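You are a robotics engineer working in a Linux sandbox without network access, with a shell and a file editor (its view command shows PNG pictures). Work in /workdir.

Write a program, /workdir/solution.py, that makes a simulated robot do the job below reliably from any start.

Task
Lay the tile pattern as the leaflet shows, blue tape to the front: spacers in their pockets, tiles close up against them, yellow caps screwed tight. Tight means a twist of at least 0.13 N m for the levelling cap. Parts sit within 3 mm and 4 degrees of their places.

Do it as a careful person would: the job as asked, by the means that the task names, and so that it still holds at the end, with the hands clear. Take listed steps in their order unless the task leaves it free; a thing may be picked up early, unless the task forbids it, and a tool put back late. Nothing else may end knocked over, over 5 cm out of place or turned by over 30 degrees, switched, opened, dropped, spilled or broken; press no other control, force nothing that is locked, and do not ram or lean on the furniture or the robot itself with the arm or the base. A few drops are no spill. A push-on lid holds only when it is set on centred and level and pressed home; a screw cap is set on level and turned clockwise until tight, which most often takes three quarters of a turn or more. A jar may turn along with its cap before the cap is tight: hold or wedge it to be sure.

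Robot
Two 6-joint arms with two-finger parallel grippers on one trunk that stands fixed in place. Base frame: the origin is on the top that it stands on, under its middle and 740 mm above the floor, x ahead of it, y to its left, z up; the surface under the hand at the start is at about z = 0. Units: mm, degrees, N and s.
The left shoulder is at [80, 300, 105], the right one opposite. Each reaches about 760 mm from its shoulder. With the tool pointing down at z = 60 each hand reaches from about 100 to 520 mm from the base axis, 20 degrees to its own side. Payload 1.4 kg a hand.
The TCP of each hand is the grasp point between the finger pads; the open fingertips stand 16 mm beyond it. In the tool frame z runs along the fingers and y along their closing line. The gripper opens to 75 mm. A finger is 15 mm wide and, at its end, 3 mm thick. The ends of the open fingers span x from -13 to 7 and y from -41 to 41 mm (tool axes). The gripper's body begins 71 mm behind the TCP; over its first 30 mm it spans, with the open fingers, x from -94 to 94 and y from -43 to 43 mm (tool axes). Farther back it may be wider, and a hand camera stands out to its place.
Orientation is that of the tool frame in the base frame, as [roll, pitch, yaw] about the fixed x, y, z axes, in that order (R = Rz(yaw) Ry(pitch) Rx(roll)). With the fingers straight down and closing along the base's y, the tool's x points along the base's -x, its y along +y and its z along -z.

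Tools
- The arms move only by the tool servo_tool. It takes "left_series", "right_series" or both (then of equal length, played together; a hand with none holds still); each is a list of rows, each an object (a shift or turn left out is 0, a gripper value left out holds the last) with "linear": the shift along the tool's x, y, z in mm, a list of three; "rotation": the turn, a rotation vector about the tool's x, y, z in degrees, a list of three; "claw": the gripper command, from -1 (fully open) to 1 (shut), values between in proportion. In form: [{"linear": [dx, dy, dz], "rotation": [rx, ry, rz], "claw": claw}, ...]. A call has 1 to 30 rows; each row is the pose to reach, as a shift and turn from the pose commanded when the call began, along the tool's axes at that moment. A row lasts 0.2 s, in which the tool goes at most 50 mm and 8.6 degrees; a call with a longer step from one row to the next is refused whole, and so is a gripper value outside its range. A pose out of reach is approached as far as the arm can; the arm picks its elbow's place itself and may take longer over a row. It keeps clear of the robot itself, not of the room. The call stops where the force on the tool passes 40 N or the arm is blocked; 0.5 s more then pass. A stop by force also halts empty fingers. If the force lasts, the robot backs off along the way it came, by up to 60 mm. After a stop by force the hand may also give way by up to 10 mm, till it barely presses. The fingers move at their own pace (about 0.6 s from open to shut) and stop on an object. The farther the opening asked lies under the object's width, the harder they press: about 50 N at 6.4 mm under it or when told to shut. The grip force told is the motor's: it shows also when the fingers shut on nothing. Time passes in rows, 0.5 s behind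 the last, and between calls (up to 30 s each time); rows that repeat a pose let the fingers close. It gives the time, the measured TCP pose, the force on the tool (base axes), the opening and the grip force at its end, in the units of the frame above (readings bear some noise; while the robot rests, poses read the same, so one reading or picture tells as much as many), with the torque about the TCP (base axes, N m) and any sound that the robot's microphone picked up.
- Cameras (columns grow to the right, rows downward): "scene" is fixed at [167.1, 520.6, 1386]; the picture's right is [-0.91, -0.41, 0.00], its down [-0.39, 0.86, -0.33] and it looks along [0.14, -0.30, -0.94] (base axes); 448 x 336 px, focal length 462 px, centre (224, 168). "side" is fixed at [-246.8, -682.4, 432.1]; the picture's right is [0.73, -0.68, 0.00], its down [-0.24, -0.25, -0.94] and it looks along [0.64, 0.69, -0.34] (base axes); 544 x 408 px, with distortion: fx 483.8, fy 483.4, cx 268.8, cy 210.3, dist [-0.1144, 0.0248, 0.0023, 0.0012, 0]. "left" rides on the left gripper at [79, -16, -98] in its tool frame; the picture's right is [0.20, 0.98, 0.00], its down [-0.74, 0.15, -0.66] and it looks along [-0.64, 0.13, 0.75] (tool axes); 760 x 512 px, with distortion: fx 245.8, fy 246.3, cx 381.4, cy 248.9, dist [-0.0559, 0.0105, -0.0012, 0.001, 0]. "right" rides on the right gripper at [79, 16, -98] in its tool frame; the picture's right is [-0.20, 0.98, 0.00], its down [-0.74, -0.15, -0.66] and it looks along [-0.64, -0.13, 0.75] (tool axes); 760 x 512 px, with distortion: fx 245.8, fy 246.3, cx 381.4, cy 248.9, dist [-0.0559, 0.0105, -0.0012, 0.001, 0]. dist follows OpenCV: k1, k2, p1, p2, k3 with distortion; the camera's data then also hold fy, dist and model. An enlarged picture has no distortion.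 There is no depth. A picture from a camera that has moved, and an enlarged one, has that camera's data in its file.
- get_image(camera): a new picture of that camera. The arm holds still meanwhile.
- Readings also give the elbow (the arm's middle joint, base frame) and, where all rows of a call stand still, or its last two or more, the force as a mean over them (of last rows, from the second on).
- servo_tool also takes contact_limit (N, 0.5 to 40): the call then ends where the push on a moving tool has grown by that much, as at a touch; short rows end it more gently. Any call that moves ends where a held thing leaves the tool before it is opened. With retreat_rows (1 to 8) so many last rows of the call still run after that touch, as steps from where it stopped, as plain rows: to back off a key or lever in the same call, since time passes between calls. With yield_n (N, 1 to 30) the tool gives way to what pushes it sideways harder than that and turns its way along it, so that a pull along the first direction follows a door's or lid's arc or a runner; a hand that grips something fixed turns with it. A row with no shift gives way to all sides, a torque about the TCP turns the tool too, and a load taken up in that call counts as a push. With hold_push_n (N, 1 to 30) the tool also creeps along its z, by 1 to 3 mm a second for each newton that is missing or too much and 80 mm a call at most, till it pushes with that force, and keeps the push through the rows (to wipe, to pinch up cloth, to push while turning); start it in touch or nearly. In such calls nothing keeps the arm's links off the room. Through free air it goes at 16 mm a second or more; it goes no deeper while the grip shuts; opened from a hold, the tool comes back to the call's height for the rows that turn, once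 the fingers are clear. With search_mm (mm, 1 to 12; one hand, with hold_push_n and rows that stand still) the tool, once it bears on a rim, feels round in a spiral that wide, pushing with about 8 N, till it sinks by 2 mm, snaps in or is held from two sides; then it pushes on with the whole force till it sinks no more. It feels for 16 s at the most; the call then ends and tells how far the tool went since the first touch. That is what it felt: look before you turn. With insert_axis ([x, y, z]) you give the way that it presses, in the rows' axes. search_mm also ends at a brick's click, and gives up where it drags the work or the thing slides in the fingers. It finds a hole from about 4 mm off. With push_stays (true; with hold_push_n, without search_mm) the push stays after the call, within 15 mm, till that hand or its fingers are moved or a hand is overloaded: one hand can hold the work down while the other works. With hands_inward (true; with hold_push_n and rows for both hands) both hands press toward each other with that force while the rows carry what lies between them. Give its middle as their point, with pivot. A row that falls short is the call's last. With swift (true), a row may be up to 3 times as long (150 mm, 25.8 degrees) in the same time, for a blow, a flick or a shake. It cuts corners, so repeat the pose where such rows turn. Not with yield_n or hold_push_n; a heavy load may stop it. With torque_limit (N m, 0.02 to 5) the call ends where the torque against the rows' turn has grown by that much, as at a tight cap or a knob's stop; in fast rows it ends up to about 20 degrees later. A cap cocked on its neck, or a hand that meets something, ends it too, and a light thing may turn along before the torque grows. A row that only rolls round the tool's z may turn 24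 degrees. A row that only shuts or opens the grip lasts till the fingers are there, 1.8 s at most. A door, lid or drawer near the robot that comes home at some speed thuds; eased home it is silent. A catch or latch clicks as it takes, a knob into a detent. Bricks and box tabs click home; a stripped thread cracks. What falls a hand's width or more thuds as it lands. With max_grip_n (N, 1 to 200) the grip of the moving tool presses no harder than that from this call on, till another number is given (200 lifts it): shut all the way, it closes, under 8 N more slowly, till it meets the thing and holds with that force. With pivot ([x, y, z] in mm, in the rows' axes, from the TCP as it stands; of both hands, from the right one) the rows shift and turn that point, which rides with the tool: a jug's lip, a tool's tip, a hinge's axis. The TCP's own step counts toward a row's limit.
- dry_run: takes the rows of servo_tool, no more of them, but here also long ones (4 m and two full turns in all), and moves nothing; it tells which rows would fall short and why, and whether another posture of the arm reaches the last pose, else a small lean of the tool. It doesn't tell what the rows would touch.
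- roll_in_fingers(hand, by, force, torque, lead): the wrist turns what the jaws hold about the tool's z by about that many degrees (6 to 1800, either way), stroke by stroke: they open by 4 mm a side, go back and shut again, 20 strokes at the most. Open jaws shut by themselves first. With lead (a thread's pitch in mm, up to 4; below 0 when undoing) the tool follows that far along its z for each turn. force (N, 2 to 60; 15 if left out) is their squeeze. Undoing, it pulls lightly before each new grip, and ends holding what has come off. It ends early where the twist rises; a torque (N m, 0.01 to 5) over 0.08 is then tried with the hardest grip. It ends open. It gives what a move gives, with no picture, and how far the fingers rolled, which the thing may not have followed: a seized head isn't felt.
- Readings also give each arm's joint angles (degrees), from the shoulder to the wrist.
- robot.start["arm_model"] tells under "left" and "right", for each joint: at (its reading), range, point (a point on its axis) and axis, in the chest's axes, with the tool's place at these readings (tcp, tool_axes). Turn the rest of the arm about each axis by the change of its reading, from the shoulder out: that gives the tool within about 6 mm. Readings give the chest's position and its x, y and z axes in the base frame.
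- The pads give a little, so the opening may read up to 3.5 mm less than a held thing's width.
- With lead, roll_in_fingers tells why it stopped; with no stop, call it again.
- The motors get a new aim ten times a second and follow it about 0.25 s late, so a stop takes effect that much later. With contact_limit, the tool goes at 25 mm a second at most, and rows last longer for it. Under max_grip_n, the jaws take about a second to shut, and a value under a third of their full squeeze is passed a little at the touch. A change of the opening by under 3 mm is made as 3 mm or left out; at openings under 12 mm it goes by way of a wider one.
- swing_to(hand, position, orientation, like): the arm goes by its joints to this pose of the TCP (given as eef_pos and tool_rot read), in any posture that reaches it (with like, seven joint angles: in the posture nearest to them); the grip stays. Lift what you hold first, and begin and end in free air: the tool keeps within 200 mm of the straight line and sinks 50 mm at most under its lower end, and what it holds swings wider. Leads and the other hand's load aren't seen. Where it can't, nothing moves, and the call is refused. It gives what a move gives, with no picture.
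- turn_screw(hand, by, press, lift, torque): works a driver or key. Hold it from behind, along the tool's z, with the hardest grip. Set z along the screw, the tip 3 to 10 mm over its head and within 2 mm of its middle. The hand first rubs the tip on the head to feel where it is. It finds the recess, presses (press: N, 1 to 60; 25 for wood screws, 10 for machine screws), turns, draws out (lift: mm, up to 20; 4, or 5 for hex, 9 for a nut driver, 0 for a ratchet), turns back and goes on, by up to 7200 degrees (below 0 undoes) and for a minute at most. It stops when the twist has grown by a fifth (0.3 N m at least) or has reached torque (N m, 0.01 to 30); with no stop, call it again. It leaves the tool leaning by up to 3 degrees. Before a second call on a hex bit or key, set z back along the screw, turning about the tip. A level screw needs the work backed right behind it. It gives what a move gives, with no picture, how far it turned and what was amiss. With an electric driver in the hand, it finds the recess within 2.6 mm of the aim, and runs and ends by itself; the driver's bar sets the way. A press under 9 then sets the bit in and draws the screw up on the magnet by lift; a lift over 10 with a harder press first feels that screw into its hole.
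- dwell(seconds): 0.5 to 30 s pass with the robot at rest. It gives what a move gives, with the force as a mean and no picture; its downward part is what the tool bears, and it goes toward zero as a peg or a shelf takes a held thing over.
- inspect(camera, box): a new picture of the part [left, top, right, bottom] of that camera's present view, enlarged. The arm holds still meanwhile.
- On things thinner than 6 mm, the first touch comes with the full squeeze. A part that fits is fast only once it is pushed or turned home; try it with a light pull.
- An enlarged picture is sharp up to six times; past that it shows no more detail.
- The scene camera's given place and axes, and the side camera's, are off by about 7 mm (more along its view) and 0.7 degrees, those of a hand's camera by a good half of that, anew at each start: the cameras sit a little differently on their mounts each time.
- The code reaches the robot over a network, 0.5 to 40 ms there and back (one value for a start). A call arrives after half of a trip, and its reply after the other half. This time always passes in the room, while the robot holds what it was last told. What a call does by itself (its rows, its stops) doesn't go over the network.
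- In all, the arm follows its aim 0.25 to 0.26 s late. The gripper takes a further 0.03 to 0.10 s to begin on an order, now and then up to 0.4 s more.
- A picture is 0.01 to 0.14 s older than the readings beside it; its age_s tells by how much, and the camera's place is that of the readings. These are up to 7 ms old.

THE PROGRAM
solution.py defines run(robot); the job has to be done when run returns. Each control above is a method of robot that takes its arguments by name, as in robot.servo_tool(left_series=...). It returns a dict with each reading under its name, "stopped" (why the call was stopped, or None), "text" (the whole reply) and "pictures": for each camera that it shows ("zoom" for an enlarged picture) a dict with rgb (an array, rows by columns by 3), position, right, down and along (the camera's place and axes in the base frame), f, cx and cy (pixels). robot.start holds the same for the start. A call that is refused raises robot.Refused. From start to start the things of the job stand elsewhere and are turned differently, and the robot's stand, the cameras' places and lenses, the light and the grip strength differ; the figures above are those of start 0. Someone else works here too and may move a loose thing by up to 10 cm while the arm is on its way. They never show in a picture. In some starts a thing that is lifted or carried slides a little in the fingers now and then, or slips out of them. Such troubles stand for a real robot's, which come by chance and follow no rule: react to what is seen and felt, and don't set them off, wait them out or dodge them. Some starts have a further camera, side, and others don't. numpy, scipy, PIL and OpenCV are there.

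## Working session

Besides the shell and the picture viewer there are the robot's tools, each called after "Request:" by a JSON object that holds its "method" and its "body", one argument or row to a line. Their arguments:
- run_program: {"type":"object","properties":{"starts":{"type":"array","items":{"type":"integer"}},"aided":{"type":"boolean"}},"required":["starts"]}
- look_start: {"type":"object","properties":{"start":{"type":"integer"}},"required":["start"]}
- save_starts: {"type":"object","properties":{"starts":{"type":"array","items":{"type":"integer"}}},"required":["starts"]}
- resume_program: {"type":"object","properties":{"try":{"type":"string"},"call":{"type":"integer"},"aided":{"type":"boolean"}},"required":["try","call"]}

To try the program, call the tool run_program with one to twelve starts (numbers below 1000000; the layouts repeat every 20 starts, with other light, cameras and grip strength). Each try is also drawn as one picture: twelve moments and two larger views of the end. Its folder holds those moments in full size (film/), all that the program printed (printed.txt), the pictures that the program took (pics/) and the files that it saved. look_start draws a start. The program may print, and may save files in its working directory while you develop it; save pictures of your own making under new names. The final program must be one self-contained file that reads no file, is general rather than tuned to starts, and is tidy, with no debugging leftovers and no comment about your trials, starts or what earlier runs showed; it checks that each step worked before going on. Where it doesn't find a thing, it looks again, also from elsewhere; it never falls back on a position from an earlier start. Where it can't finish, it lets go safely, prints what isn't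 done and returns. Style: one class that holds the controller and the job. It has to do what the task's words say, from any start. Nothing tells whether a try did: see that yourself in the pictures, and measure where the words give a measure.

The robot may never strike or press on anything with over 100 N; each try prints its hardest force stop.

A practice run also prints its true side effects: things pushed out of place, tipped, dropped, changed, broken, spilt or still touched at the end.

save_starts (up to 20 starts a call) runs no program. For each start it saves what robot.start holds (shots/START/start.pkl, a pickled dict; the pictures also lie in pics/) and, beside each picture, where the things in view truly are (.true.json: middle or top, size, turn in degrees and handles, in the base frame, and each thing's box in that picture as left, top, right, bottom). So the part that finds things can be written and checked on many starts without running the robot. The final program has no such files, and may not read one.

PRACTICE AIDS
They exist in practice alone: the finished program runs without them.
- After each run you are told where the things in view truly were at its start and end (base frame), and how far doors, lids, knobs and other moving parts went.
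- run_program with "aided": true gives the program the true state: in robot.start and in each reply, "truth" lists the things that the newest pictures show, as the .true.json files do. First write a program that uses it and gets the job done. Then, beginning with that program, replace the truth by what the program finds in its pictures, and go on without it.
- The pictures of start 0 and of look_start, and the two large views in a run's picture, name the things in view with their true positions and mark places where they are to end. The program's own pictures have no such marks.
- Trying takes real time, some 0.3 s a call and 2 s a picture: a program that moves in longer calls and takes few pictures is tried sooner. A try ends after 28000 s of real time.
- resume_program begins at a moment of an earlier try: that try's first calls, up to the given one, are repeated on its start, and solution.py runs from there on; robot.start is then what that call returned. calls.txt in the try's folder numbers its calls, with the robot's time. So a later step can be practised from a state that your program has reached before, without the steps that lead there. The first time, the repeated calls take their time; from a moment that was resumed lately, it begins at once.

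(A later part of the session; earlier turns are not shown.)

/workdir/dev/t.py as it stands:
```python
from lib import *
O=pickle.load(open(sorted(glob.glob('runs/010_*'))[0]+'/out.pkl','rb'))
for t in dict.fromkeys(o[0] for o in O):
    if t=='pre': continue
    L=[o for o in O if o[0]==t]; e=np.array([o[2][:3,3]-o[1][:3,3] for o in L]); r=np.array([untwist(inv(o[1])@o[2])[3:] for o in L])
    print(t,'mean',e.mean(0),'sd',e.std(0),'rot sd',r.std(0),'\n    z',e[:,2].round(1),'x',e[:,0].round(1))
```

Request:
{"method": "run_program", "body": {
  "starts": [5]
}}

```text
start 5: the program ran to its end; ended at 107 s after 104 calls; force stops 0; side effects: none; picture: runs/010_start5/film.png
truly, at the start (base frame, mm): backer board middle [370.0, 40.0, 23.0], turned -90.0 degrees; glazed tile middle [370.0, 425.0, 23.0], turned -90.0 degrees; glazed tile middle [265.0, 295.0, 23.0], turned -90.0 degrees; glazed tile middle [370.0, -215.0, 23.0], turned -90.0 degrees; glazed tile middle [475.0, 295.0, 23.0], turned -90.0 degrees; glazed tile middle [475.0, -215.0, 23.0], turned -90.0 degrees; glazed tile middle [265.0, 425.0, 23.0], turned -90.0 degrees; glazed tile middle [265.0, -215.0, 23.0], turned -90.0 degrees; glazed tile middle [370.0, 295.0, 23.0], turned -90.0 degrees; glazed tile middle [475.0, 425.0, 23.0], turned -90.0 degrees; levelling spacer middle [250.0, -310.0, 32.0], turned -90.0 degrees; levelling spacer middle [330.0, -310.0, 32.0], turned -90.0 degrees; levelling spacer middle [410.0, -310.0, 32.0], turned -90.0 degrees; levelling spacer middle [490.0, -310.0, 32.0], turned -90.0 degrees; levelling cap middle [235.0, -391.0, 24.0], turned -148.0 degrees; levelling cap middle [330.0, -372.0, 24.0], turned -90.0 degrees
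truly, at the end (base frame, mm): backer board middle [370.0, 40.0, 23.0], turned -90.0 degrees; glazed tile middle [370.0, 425.0, 23.0], turned -90.0 degrees; glazed tile middle [265.0, 295.0, 23.0], turned -90.0 degrees; glazed tile middle [370.0, -215.0, 23.0], turned -90.0 degrees; glazed tile middle [475.0, 295.0, 23.0], turned -90.0 degrees; glazed tile middle [475.0, -215.0, 23.0], turned -90.0 degrees; glazed tile middle [265.0, 425.0, 23.0], turned -90.0 degrees; glazed tile middle [265.0, -215.0, 23.0], turned -90.0 degrees; glazed tile middle [370.0, 295.0, 23.0], turned -90.0 degrees; glazed tile middle [475.0, 425.0, 23.0], turned -90.0 degrees; levelling spacer middle [250.0, -310.0, 32.0], turned -90.0 degrees; levelling spacer middle [330.0, -310.0, 32.0], turned -90.0 degrees; levelling spacer middle [410.0, -310.0, 32.0], turned -90.0 degrees; levelling spacer middle [490.0, -310.0, 32.0], turned -90.0 degrees; levelling cap middle [235.0, -391.0, 24.0], turned -148.0 degrees; levelling cap middle [330.0, -372.0, 24.0], turned -90.0 degrees
```

```bash
cd /workdir; python3 dev/t.py
```

```text
z0.04 mean [-0.48 -1.29  1.12] sd [0.05 0.   0.08] rot sd [0. 0. 0.] 
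    z [1.  1.  1.1 1.1 1.1 1.1 1.1 1.2 1.2 1.3] x [-0.4 -0.4 -0.4 -0.4 -0.4 -0.4 -0.5 -0.5 -0.5 -0.5]
z0.1 mean [-0.53 -0.83  1.41] sd [0.11 0.16 0.29] rot sd [0.   0.04 0.  ] 
    z [1.  1.1 1.2 1.3 1.4 1.5 1.6 1.7 1.8 1.9] x [-0.6 -0.6 -0.6 -0.6 -0.6 -0.3 -0.4 -0.4 -0.4 -0.4]
z0.25 mean [-0.4  -0.29  2.18] sd [0.31 0.11 0.59] rot sd [0.  0.1 0. ] 
    z [2.5 2.7 2.9 3.2 1.5 1.5 1.5 1.8 2.  2.3] x [-0.  -0.  -0.  -0.  -0.8 -0.8 -0.5 -0.5 -0.5 -0.5]
z0.5 mean [-0.36 -0.44  0.96] sd [0.12 0.22 0.43] rot sd [0.05 0.05 0.  ] 
    z [0.8 1.3 1.1 1.6 1.6 0.2 0.7 1.2 0.5 1. ] x [-0.4 -0.4 -0.3 -0.3 -0.1 -0.5 -0.4 -0.4 -0.2 -0.2]
z1 mean [-0.47 -0.23 -0.18] sd [0.13 0.3  0.61] rot sd [0.01 0.06 0.04] 
    z [-0.9  0.1 -1.3 -0.4  0.4 -0.3  0.5  0.7 -0.4  0.2] x [-0.5 -0.4 -0.6 -0.4 -0.1 -0.5 -0.4 -0.4 -0.6 -0.4]
z2 mean [-0.43  0.06 -0.56] sd [0.32 0.32 0.58] rot sd [0.04 0.07 0.04] 
    z [-0.4  0.7  0.2 -1.  -0.8 -0.6 -0.8 -1.2 -0.2 -1.1] x [-0.5 -0.3 -0.4 -1.  -0.2 -0.  -0.8 -0.6 -0.1 -0. ]
slow mean [-0.65 -0.13  0.09] sd [0.16 0.22 0.41] rot sd [0.03 0.06 0.  ] 
    z [ 0.7  0.2  0.5  0.7 -0.   0.2 -0.3 -0.6 -0.3  0.2] x [-0.4 -0.6 -0.7 -0.3 -0.6 -0.6 -0.5 -0.8 -0.8 -0.8]
cl mean [-0.57  0.06 -0.21] sd [0.29 0.33 0.52] rot sd [0.04 0.09 0.04] 
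    z [-0.7 -0.   0.4  0.5 -0.3  0.3 -1.  -0.6] x [-0.7 -0.8 -0.3 -0.1 -0.3 -0.3 -1.  -0.7]
updown mean [-0.38  0.25  1.1 ] sd [0.19 0.33 0.37] rot sd [0.02 0.05 0.06] 
    z [1.5 1.3 1.  1.  1.4 1.2 1.5 1.5 0.4 0.6] x [-0.3 -0.4 -0.3 -0.3 -0.6 -0.2 -0.1 -0.1 -0.4 -0.7]
claw mean [-0.6   0.33  0.66] sd [0.08 0.04 0.  ] rot sd [0. 0. 0.] 
    z [0.7 0.7 0.7 0.7 0.7] x [-0.7 -0.6 -0.5 -0.5 -0.5]
```

```bash
cd /workdir; ls -la . src dev runs; wc -l src/* dev/*
```

```text
.:
total 84
drwxr-xr-x 10 agent agent  4096 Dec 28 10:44 .
drwxr-xr-x 22 root  root   4096 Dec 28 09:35 ..
drwxr-xr-x  2 agent agent  4096 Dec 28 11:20 __pycache__
drwxr-xr-x  2 agent agent  4096 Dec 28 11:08 dev
drwxr-xr-x  2 agent agent  4096 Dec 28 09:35 pics
drwxr-xr-x 24 agent agent  4096 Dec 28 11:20 runs
drwxr-xr-x 22 agent agent  4096 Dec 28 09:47 shots
-rw-r--r--  1 agent agent 39249 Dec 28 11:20 solution.py
drwxr-xr-x  2 agent agent  4096 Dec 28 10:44 src
drwxr-xr-x  3 agent agent  4096 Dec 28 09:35 start0
drwxr-xr-x  2 agent agent  4096 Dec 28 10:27 tmp

dev:
total 84
drwxr-xr-x  2 agent agent 4096 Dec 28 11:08 .
drwxr-xr-x 10 agent agent 4096 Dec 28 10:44 ..
-rw-r--r--  1 agent agent  508 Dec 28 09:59 an2.py
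-rw-r--r--  1 agent agent  101 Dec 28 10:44 build.sh
-rw-r--r--  1 agent agent  772 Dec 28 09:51 e1.py
-rw-r--r--  1 agent agent  570 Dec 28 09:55 e2.py
-rw-r--r--  1 agent agent 1643 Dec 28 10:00 e3.py
-rw-r--r--  1 agent agent 1788 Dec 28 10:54 e4.py
-rw-r--r--  1 agent agent  890 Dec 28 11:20 e5.py
-rw-r--r--  1 agent agent 2867 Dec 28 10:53 harness.py
-rw-r--r--  1 agent agent  948 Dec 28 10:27 kfit.py
-rw-r--r--  1 agent agent 1824 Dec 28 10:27 kfit2.py
-rw-r--r--  1 agent agent 4520 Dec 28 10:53 lib.py
-rw-r--r--  1 agent agent  757 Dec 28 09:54 mont.py
-rw-r--r--  1 agent agent  399 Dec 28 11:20 t.py
-rw-r--r--  1 agent agent 9151 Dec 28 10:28 v1.py
-rw-r--r--  1 agent agent 1466 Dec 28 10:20 vlib.py
-rw-r--r--  1 agent agent 3830 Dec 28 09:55 xlib.py

runs:
total 96
drwxr-xr-x 24 agent agent 4096 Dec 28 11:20 .
drwxr-xr-x 10 agent agent 4096 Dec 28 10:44 ..
drwxr-xr-x  3 agent agent 4096 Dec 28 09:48 002_start12
drwxr-xr-x  4 agent agent 4096 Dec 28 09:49 003_start1
drwxr-xr-x  4 agent agent 4096 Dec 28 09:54 004_start0
drwxr-xr-x  4 agent agent 4096 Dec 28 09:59 005_start0
drwxr-xr-x  4 agent agent 4096 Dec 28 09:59 005_start22
drwxr-xr-x  4 agent agent 4096 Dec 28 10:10 006_start0
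drwxr-xr-x  4 agent agent 4096 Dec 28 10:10 006_start14
drwxr-xr-x  4 agent agent 4096 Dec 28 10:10 006_start2
drwxr-xr-x  4 agent agent 4096 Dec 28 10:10 006_start5
drwxr-xr-x  4 agent agent 4096 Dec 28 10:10 006_start6
drwxr-xr-x  4 agent agent 4096 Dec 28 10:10 006_start7
drwxr-xr-x  4 agent agent 4096 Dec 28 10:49 007_start0
drwxr-xr-x  4 agent agent 4096 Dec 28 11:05 008_start1
drwxr-xr-x  4 agent agent 4096 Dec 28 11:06 008_start11
drwxr-xr-x  4 agent agent 4096 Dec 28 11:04 008_start13
drwxr-xr-x  4 agent agent 4096 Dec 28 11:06 008_start15
drwxr-xr-x  4 agent agent 4096 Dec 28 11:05 008_start3
drwxr-xr-x  4 agent agent 4096 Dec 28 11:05 008_start5
drwxr-xr-x  4 agent agent 4096 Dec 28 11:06 008_start7
drwxr-xr-x  4 agent agent 4096 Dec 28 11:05 008_start9
drwxr-xr-x  4 agent agent 4096 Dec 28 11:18 009_start5
drwxr-xr-x  4 agent agent 4096 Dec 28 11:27 010_start5

src:
total 56
drwxr-xr-x  2 agent agent  4096 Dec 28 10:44 .
drwxr-xr-x 10 agent agent  4096 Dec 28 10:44 ..
-rw-r--r--  1 agent agent  3363 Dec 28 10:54 a_head.py
-rw-r--r--  1 agent agent  5967 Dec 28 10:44 b_shapes.py
-rw-r--r--  1 agent agent 10656 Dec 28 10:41 c_vision.py
-rw-r--r--  1 agent agent  6195 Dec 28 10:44 d_kin.py
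-rw-r--r--  1 agent agent  5173 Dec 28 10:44 e_motion.py
-rw-r--r--  1 agent agent  4138 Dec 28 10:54 f_look.py
  102 src/a_head.py
  133 src/b_shapes.py
  197 src/c_vision.py
  120 src/d_kin.py
  103 src/e_motion.py
   66 src/f_look.py
   10 dev/an2.py
    1 dev/build.sh
   13 dev/e1.py
   13 dev/e2.py
   32 dev/e3.py
   31 dev/e4.py
   16 dev/e5.py
   44 dev/harness.py
   19 dev/kfit.py
   35 dev/kfit2.py
   57 dev/lib.py
   12 dev/mont.py
    6 dev/t.py
  149 dev/v1.py
   27 dev/vlib.py
   64 dev/xlib.py
 1250 total
```

```bash
cd /workdir; cat src/a_head.py src/b_shapes.py
```

```text
"""Lays the tile pattern of the leaflet: spacers, three rows of tiles, levelling caps.

Each part is found by fitting its edges to the hand cameras' pictures. The arms are first calibrated
on the backer board; every grip and every placement is then steered by pictures taken close by.
Units are mm and degrees. Poses are 4 x 4 matrices; a part's origin is the middle of its underside,
the board's is the middle of its face, with x along the tape and the tape on the side of -y.
"""
import itertools
from types import SimpleNamespace as Record

import cv2
import numpy as np
from numpy.linalg import inv, norm
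from scipy.ndimage import gaussian_filter1d
from scipy.optimize import least_squares
from scipy.spatial import ConvexHull
from scipy.spatial.transform import Rotation

HANDS = ("left", "right")
SIDE = {"left": 1, "right": -1}
DOWN = np.diag([-1.0, 1.0, -1.0, 1.0])

# The kit.
PATTERN = {"middle": ("green", "cream", "red"), "back": ("green", "red", "cream"), "front": ("red", "green", "cream")}
ROW_AT = {"middle": 0, "back": 54, "front": -54}
COLUMN_AT = (-104, 0, 104)
POCKETS = [(u, v) for u in (-52, 52) for v in (-27, 27)]
POCKET_DEPTH = 4
BOARD_THICKNESS = 12
RACK_HEIGHT = 6
HEIGHT = {"spacer": 40, "tile": 9, "cap": 24}

# The arms.
JOINTS = [0, 1, 3, 4, 5, 6]
FRICTION = np.array([0.25, 0.4, 0.45, 0.25, 0.3, 0.3])
BACKLASH = np.array([0.12, 0.05, 0.05, 0.05, 0.05, 0.05])
MID_POSTURE = np.array([0, 25, 80, 75, 90, 0])
MODEL_SPREAD = np.r_[[3] * 6, [1] * 6, [1.5] * 3, 3, 3, 3, 0.5, 0.5, 0.1, 1, 1, 1, 0.4, 0.4, 0.4]
FULL_OPENING = 75
FINGERTIP = 16
# The postures from which an arm looks at the board: turn, lean, roll, height, distance before the middle.
POSTURES = [(0, 8, 0, 125, 0), (50, 5, 8, 125, 0), (20, 3, 0, 70, 50), (100, 15, -6, 90, 30), (55, 22, -8, 70, 20),
            (5, 25, 8, 110, 0), (-45, 5, -8, 80, 30), (-95, 10, 5, 100, 20)]


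# Poses

def twist(vectors):
    """Poses from rows of a shift and a rotation vector."""
    vectors = np.asarray(vectors, float)
    flat = vectors.reshape(-1, 6)
    poses = np.tile(np.eye(4), (len(flat), 1, 1))
    poses[:, :3, :3] = Rotation.from_rotvec(flat[:, 3:], degrees=True).as_matrix()
    poses[:, :3, 3] = flat[:, :3]
    return poses.reshape(vectors.shape[:-1] + (4, 4))


def untwist(poses):
    return np.concatenate([poses[..., :3, 3], Rotation.from_matrix(poses[..., :3, :3]).as_rotvec(degrees=True)], -1)


def frame(x=0.0, y=0.0, z=0.0, yaw=0.0):
    return twist([x, y, z, 0, 0, yaw])


def pitched(angle):
    return twist([0, 0, 0, 0, angle, 0])


def apply(pose, points):
    return np.asarray(points, float) @ pose[:3, :3].T + pose[:3, 3]


def bearing(vector):
    return np.degrees(np.arctan2(vector[..., 1], vector[..., 0]))


def yaw_of(pose):
    return bearing(pose[..., :3, 0])


def tilt_of(pose):
    return np.degrees(np.arccos(np.clip(pose[2, 2], -1, 1)))


def wrap(angle, period=360):
    return (angle + period / 2) % period - period / 2


def between(first, second, count):
    """Poses on the straight way from first to second, without the first."""
    return first @ twist(np.linspace(0, 1, count + 1)[1:, None] * untwist(inv(first) @ second))


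def grid(*axes):
    return np.stack(np.meshgrid(*axes, indexing="ij"), -1).reshape(-1, len(axes)).astype(float)


def span(half, step):
    return np.arange(-(half // step), half // step + 1) * step


# Shapes: straight edges, the flanks of round bodies, and convex solids that hide what lies behind them

def solid(*rings, grow=-0.15):
    planes = np.unique(np.round(ConvexHull(np.concatenate(rings)).equations, 4), axis=0)
    planes[:, 3] -= grow
    return planes


def rectangle(a, b, z, x=0.0, y=0.0):
    return np.array([[x - a, y - b, z], [x + a, y - b, z], [x + a, y + b, z], [x - a, y + b, z]], float)


def octagon(a, b, cut, z):
    half = np.array([[-a + cut, -b], [a - cut, -b], [a, -b + cut], [a, b - cut]])
    return np.c_[np.r_[half, -half], np.full(8, z)]


def circle(radius, z, count=24):
    angles = np.arange(count) * 2 * np.pi / count
    return np.c_[radius * np.cos(angles), radius * np.sin(angles), np.full(count, z)]


def lines(starts, ends, weight=1.0, sign=0):
    """Edges; sign is 1 if the picture is brighter to their left, -1 if darker, 0 if that is unknown."""
    return [np.r_[a, b, weight, sign] for a, b in zip(starts, ends)]


def loop(ring, weight=1.0, sign=0):
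    return lines(ring, np.roll(ring, -1, 0), weight, sign)


def shape(edges, solids, flanks=()):
    return Record(edges=np.array(edges), solids=solids, flanks=flanks)


def board_shape():
    a, b = 168, 115
    edges = loop(rectangle(a, b, 0), sign=1) + loop(rectangle(a, b, -BOARD_THICKNESS), 0.3)
    edges += loop(rectangle(50, 6, 0.2, y=-107), sign=-1)
    solids = [solid(rectangle(a, b, -POCKET_DEPTH - 0.1), rectangle(a, b, -BOARD_THICKNESS))]
    for x in (-161, 161):
        top, foot = rectangle(5, 90, 9.2, x), rectangle(5, 90, 0, x)
        edges += loop(top) + loop(foot, 0.7) + lines(top, foot)
        solids.append(solid(top, foot))
    for x, y in POCKETS:
        edges += loop(rectangle(12.5, 12.5, 0, x, y), sign=-1) + loop(rectangle(12.5, 12.5, -POCKET_DEPTH, x, y), 0.7)
    for low, high in ((-a, -64.5), (-39.5, 39.5), (64.5, a)):
        solids.append(solid(*[rectangle((high - low) / 2, b, z, x=(low + high) / 2) for z in (0, -BOARD_THICKNESS)]))
    for low, high in ((-b, -39.5), (-14.5, 14.5), (39.5, b)):
        solids.append(solid(*[rectangle(a, (high - low) / 2, z, y=(low + high) / 2) for z in (0, -BOARD_THICKNESS)]))
    return shape(edges, solids)


def spacer_shape(g=(12, 3.5, 1.5, 11, 0.6, 12, 4, 37, 2.6, 40)):
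    half, base, rib, shoulder, crest, ridge, stem, cone, tip, height = g
    top, foot = rectangle(half, half, base), rectangle(half, half, 0)
    edges = loop(top) + loop(foot, 0.4) + loop(circle(tip, height, 8), 0.7)
    solids = [solid(top, foot), solid(circle(stem, base, 12), circle(stem, cone, 12), circle(tip, height, 12))]
    for yaw in (0, 90):
        rings = [apply(frame(yaw=yaw), rectangle(half, w, z)) for w, z in ((rib, base), (rib, shoulder), (crest, ridge))]
        edges += loop(rings[0], 0.6) + loop(rings[1], 0.8) + lines(rings[0], rings[1])
        solids.append(solid(*rings))
    return shape(edges, solids, [(stem, ridge, stem, cone), (stem, cone, tip, height)])


def cap_shape(g=(19, 2, 13, 8.5, 4.5, 24)):
    flange, rim, body, waist, hole, height = g
    edges = loop(circle(flange, 0)) + loop(circle(flange, rim), 0.3) + loop(circle(body, waist), 0.5)
    edges += loop(circle(body, height)) + loop(circle(hole, height, 12))
    solids = [solid(circle(flange, 0), circle(flange, rim), circle(body, waist)), solid(circle(body, waist), circle(body, height))]
    return shape(edges, solids, [(body, waist, body, height)])


def tile_shape(g=(50, 25, 4, 4, 7, 2, 3, 9)):
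    a, b, cut, glaze, shoulder, bevel, top_cut, height = g
    foot, band, brow = (octagon(a, b, cut, z) for z in (0, glaze, shoulder))
    top = octagon(a - bevel, b - bevel, top_cut, height)
    return shape(loop(foot, 0.7) + loop(band, 0.5) + loop(brow) + loop(top, 0.7), [solid(foot, brow, top)])


def finger_shape(opening):
    """The dark outline of the two fingertips, in the tool's frame."""
    edges = []
    for side in (-1, 1):
        rim = np.array([[7, 7, -9.6], [6.6, 3.6, 11], [6.5, 2.65, 15.7], [5.5, 0.35, 16], [-4.8, 0.35, 16],
                        [-7.8, 0.35, 13], [-12.6, 0.3, 7.4], [-17.5, 0.3, 1.7]])
        rim[:, 1] = side * (rim[:, 1] + opening / 2)
        edges += lines(rim[:-1], rim[1:], sign=-side)
    return shape(edges, [])


def gripper_solids(opening):
    levels = [(16, -5, 2.7), (-10, -28, 7.2), (-52, -62, 29), (-75, -70, 29)]
    solids = [solid(rectangle(45, 70, -55, -37), rectangle(45, 70, -200, -37), grow=1)]
    for side in (-1, 1):
        rings = [rectangle((7 - far) / 2, thick / 2, z, (7 + far) / 2, side * (opening + thick) / 2) for z, far, thick in levels]
        solids += [solid(a, b, grow=1) for a, b in zip(rings, rings[1:])]
    return solids


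SHAPES = {"board": board_shape(), "spacer": spacer_shape(), "cap": cap_shape(), "tile": tile_shape()}


def posed(solids, pose):
    back = inv(pose)
    return [planes @ back for planes in solids]


def flank_edges(body, eye):
    """The lines along which the eye sees the round parts of a body end."""
    edges = []
    for r0, z0, r1, z1 in body.flanks:
        cosine = (r0 + (r1 - r0) * (eye[2] - z0) / (z1 - z0)) / max(norm(eye[:2]), 1e-6)
        if abs(cosine) < 1:
            angles = np.arctan2(eye[1], eye[0]) + np.array([-1, 1]) * np.arccos(cosine)
            rays = np.c_[np.cos(angles), np.sin(angles), [0, 0]]
            edges += lines(r0 * rays + [0, 0, z0], r1 * rays + [0, 0, z1])
    return np.array(edges).reshape(-1, 8)


def hidden(eye, points, solids):
    result = np.zeros(len(points), bool)
    for planes in solids:
        start = planes[:, :3] @ eye + planes[:, 3]
        end = points @ planes[:, :3].T + planes[:, 3]
        with np.errstate(divide="ignore", invalid="ignore"):
            crossing = start / (start - end)
        enters = np.where((start > 0) & (end <= 0), crossing, 0).max(1)
        leaves = np.where((start <= 0) & (end > 0), crossing, 1).min(1)
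        result |= (enters < leaves) & ~((start > 0) & (end > 0)).any(1)
    return result
```

```bash
cd /workdir; cat src/c_vision.py
```

```text
# Fitting shapes to pictures

def camera_pose(picture):
    pose = np.eye(4)
    pose[:3, :3] = Rotation.from_matrix(np.c_[picture["right"], picture["down"], picture["along"]]).as_matrix()
    pose[:3, 3] = picture["position"]
    return pose


def make_view(picture, pose, solids=()):
    """A picture with the pose of its camera and the solids (in the camera's frame) that block part of it."""
    image = cv2.GaussianBlur(np.asarray(picture["rgb"], np.float32), (0, 0), 0.6)
    return Record(image=image, pose=pose, solids=list(solids), maps={}, size=np.array(image.shape[1::-1]),
                  focal=np.array([picture["f"], picture.get("fy", picture["f"])], float),
                  centre=np.array([picture["cx"], picture["cy"]], float), dist=picture.get("dist"))


def project(view, points):
    """Pixels of points that are given in the camera's frame."""
    depth = np.maximum(points[..., 2], 1e-3)
    x, y = points[..., 0] / depth, points[..., 1] / depth
    if view.dist is not None:
        k1, k2, p1, p2 = (float(k) for k in view.dist[:4])
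        r2 = np.minimum(x * x + y * y, 6)
        gain = 1 + k1 * r2 + k2 * r2 * r2
        x, y = x * gain + 2 * p1 * x * y + p2 * (r2 + 2 * x * x), y * gain + p1 * (r2 + 2 * y * y) + 2 * p2 * x * y
    return np.stack([x, y], -1) * view.focal.astype(points.dtype) + view.centre.astype(points.dtype)


def in_sight(view, points, blockers=()):
    """Which of these points the picture shows."""
    local = apply(inv(view.pose), points)
    pixels = project(view, local)
    seen = (local[:, 2] > 20) & (norm(local[:, :2], axis=1) < 2.3 * local[:, 2])
    seen &= (pixels > 3).all(1) & (pixels < view.size - 3).all(1)
    seen[seen] = ~hidden(np.zeros(3), local[seen], view.solids) & ~hidden(view.pose[:3, 3], points[seen], blockers)
    return seen


def outline(view, pieces, pose, spacing=4, blockers=()):
    """Visible points on the edges of a body made of (shape, pose in the body) pieces."""
    to_camera = inv(view.pose) @ pose
    eye = inv(to_camera)[:3, 3]
    edges, solids = [], []
    for body, place in pieces:
        own = np.r_[body.edges, flank_edges(body, apply(inv(place), eye))]
        edges.append(np.c_[apply(place, own[:, :3]), apply(place, own[:, 3:6]), own[:, 6:]])
        solids += posed(body.solids, place)
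    edges = np.concatenate(edges)
    starts, steps = edges[:, :3], edges[:, 3:6] - edges[:, :3]
    lengths = norm(project(view, apply(to_camera, starts + steps)) - project(view, apply(to_camera, starts)), axis=1)
    counts = np.clip(np.round(lengths / spacing), 1, 60).astype(int)
    index = np.repeat(np.arange(len(edges)), counts)
    along = (np.arange(len(index)) - np.repeat(np.cumsum(counts) - counts, counts) + 0.5) / counts[index]
    points = starts[index] + along[:, None] * steps[index]
    seen = in_sight(view, apply(pose, points), blockers)
    seen[seen] = ~hidden(eye, points[seen], solids)
    index = index[seen]
    weights = edges[index, 6] * np.minimum(lengths[index] / spacing, 1)
    return Record(points=points[seen], ways=steps[index] / norm(steps[index], axis=1)[:, None], weights=weights,
                  signs=edges[index, 7], index=index)


def edge_map(view, blur):
    """Strength and direction of the picture's edges, as vectors of twice their angle."""
    if not view.maps:
        smooth = cv2.GaussianBlur(view.image, (0, 0), 0.7)
        gx, gy = cv2.Sobel(smooth, -1, 1, 0) / 8, cv2.Sobel(smooth, -1, 0, 1) / 8
        xx, yy, xy = (gx * gx).sum(2), (gy * gy).sum(2), (gx * gy).sum(2)
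        view.maps[0] = np.dstack([xx - yy, 2 * xy]) / (xx + yy + 40)[..., None]
    if blur not in view.maps:
        view.maps[blur] = cv2.GaussianBlur(view.maps[0], (0, 0), blur)
    return view.maps[blur]


def agreement(view, marks, poses, blur):
    """How well an outline lies along the picture's edges at each of these poses."""
    field = edge_map(view, round(max(blur, 0.5), 1))
    points, ahead = marks.points.astype(np.float32), (marks.points + 0.5 * marks.ways).astype(np.float32)
    scores = []
    for first in range(0, len(poses), 2000):
        local = (inv(view.pose) @ poses[first:first + 2000]).astype(np.float32)
        turn, shift = local[:, :3, :3].transpose(0, 2, 1), local[:, None, :3, 3]
        pixels = project(view, points @ turn + shift)
        way = project(view, ahead @ turn + shift) - pixels
        dx, dy = way[..., 0], way[..., 1]
        found = cv2.remap(field, pixels - 0.5, None, cv2.INTER_LINEAR)
        match = ((dy * dy - dx * dx) * found[..., 0] - 2 * dx * dy * found[..., 1]) / (dx * dx + dy * dy + 1e-9)
        scores.append(match @ marks.weights / marks.weights.sum())
    return np.concatenate(scores)


def crossings(view, pixels, ways, reach, signs):
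    """Offsets and strengths of the picture's edges on short lines across the outline."""
    across = np.c_[ways[:, 1], -ways[:, 0]]
    step, ticks = np.maximum(reach / 16, 0.4), np.arange(-20, 21)
    spots = pixels[:, None, None] + (step[:, None] * ticks)[:, :, None, None] * across[:, None, None]
    spots = (spots + np.array([-1.3, 0, 1.3])[:, None] * ways[:, None, None] - 0.5).astype(np.float32)
    colours = cv2.remap(view.image, spots.reshape(len(pixels), -1, 2), None, cv2.INTER_LINEAR, borderMode=cv2.BORDER_REPLICATE)
    colours = colours.reshape(len(pixels), len(ticks), 3, 3).mean(2)
    slope = gaussian_filter1d(colours, 1.2, axis=1, order=1, mode="nearest") / np.minimum(step, 1)[:, None, None]
    steep = norm(slope, axis=2) * (signs[:, None] * slope.sum(2) >= 0)
    before, here, after = steep[:, :-2], steep[:, 1:-1], steep[:, 2:]
    peak = (here > before) & (here >= after)
    fraction = np.where(peak, 0.5 * (before - after) / np.minimum(before - 2 * here + after, -1e-6), 0)
    return (ticks[1:-1] + fraction) * step[:, None], np.where(peak, here * here / (here * here + 36), 0)


def refine(views, pieces, guess, spread, reaches, offset=np.zeros(6), blockers=(), spacing=4):
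    """Moves a body from guess (known within spread) onto the edges that lie within each reach in turn."""
    prior = np.diag(1 / np.square(np.array(spread, float)))
    for reach in reaches:
        pose, nudged = guess @ twist(offset), guess @ twist(offset + 0.01 * np.eye(6))
        columns = []
        for view in views:
            marks, to_camera = outline(view, pieces, pose, spacing, blockers), inv(view.pose)
            if len(marks.points) < 6:
                continue
            local = apply(to_camera @ pose, marks.points)
            pixels = project(view, local)
            ways = project(view, apply(to_camera @ pose, marks.points + 0.1 * marks.ways)) - pixels
            ways /= norm(ways, axis=1)[:, None] + 1e-12
            moves = np.stack([project(view, apply(to_camera @ other, marks.points)) - pixels for other in nudged], -1)
            slopes = (moves[:, 0] * ways[:, 1:] - moves[:, 1] * ways[:, :1]) / 0.01
            window = np.maximum(reach * view.focal[0] / local[:, 2], 2.0)
            columns.append((slopes, window, marks.weights, *crossings(view, pixels, ways, window, marks.signs)))
        if not columns:
            return None
        slopes, window, weights, places, strengths = (np.concatenate(column) for column in zip(*columns))
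        change, rows = np.zeros(6), np.arange(len(slopes))
        for shrink in (0.6, 0.45, 0.33, 0.25):
            width = np.maximum(window * shrink, 0.6)
            votes = strengths * np.exp(-0.5 * ((places - (slopes @ change)[:, None]) / width[:, None]) ** 2)
            best = votes.argmax(1)
            support = votes[rows, best] * weights
            trust = support / (2 * width) ** 2
            information = slopes.T @ (slopes * trust[:, None]) + prior
            change = np.linalg.solve(information, slopes.T @ (trust * places[rows, best]) - prior @ offset)
        offset = offset + change
    return Record(pose=guess @ twist(offset), offset=offset, quality=support.sum() / weights.sum(), seen=weights.sum(),
                  doubt=np.sqrt(np.diag(inv(information))))


def locate(views, pieces, guess, offsets, grain, spread, blockers=(), tries=4, finest=0.5):
    """The best fit that begins at one of these offsets from guess, which lie about grain apart."""
    view = views[0]
    scale = view.focal[0] / norm(guess[:3, 3] - view.pose[:3, 3])
    marks = outline(view, pieces, guess, max(6, 2 * scale), blockers)
    if len(marks.points) < 10:
        return None
    poses = guess @ twist(offsets)
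    reaches = np.geomspace(max(1.5 * grain, finest), finest, 4)
    tried, best = [], None
    for i in np.argsort(-agreement(view, marks, poses, 0.5 * grain * scale))[:400]:
        points = apply(poses[i], marks.points)
        if all(norm(points - other, axis=1).max() > 2.5 * grain for other in tried):
            tried.append(points)
            fit = refine(views, pieces, guess, spread, reaches, offsets[i], blockers)
            if fit:
                fit.merit = fit.quality * fit.seen ** 0.3 * np.exp(-0.02 * np.square(fit.offset / spread).sum())
                best = fit if best is None or fit.merit > best.merit else best
            if len(tried) == tries:
                break
    return best


def alone(kind):
    return [(SHAPES[kind], np.eye(4))]


def colours_at(view, points):
    pixels = project(view, apply(inv(view.pose), points)).astype(np.float32) - 0.5
    return cv2.remap(view.image, pixels.reshape(-1, pixels.shape[-2], 2), None, cv2.INTER_LINEAR).reshape(points.shape)


def board_by_its_tape(view, level):
    """Fits the board to each blue strip that lies at about this height."""
    xs, ys = np.arange(50, 750, 2.0), np.arange(-500, 500, 2.0)
    plan = colours_at(view, grid(xs, ys, [level]).reshape(len(xs), len(ys), 3))
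    blueness = (plan[..., 2] - plan[..., 0]) / (plan.sum(2) + 60)
    count, labels, stats, _ = cv2.connectedComponentsWithStats((blueness > 0.12).astype(np.uint8))
    strips = sorted(range(1, count), key=lambda i: abs(np.log(4 * stats[i, cv2.CC_STAT_AREA] / 1200)))
    best = None
    for strip in strips[:4]:
        rows, columns = np.nonzero(labels == strip)
        points = np.c_[xs[rows], ys[columns]]
        middle = points.mean(0)
        along = bearing(np.linalg.svd(points - middle, full_matrices=False)[2][0])
        for yaw in (along, along + 180):
            guess = frame(*middle, level, yaw) @ frame(y=107)
            offsets = grid(span(30, 5), span(15, 5), [0], [0], [0], span(9, 1.5))
            fit = locate([view], alone("board"), guess, offsets, 5, [30, 30, 5, 0.5, 0.5, 10], tries=2, finest=3)
            if fit and (best is None or fit.merit > best.merit):
                best = fit
    return best
```

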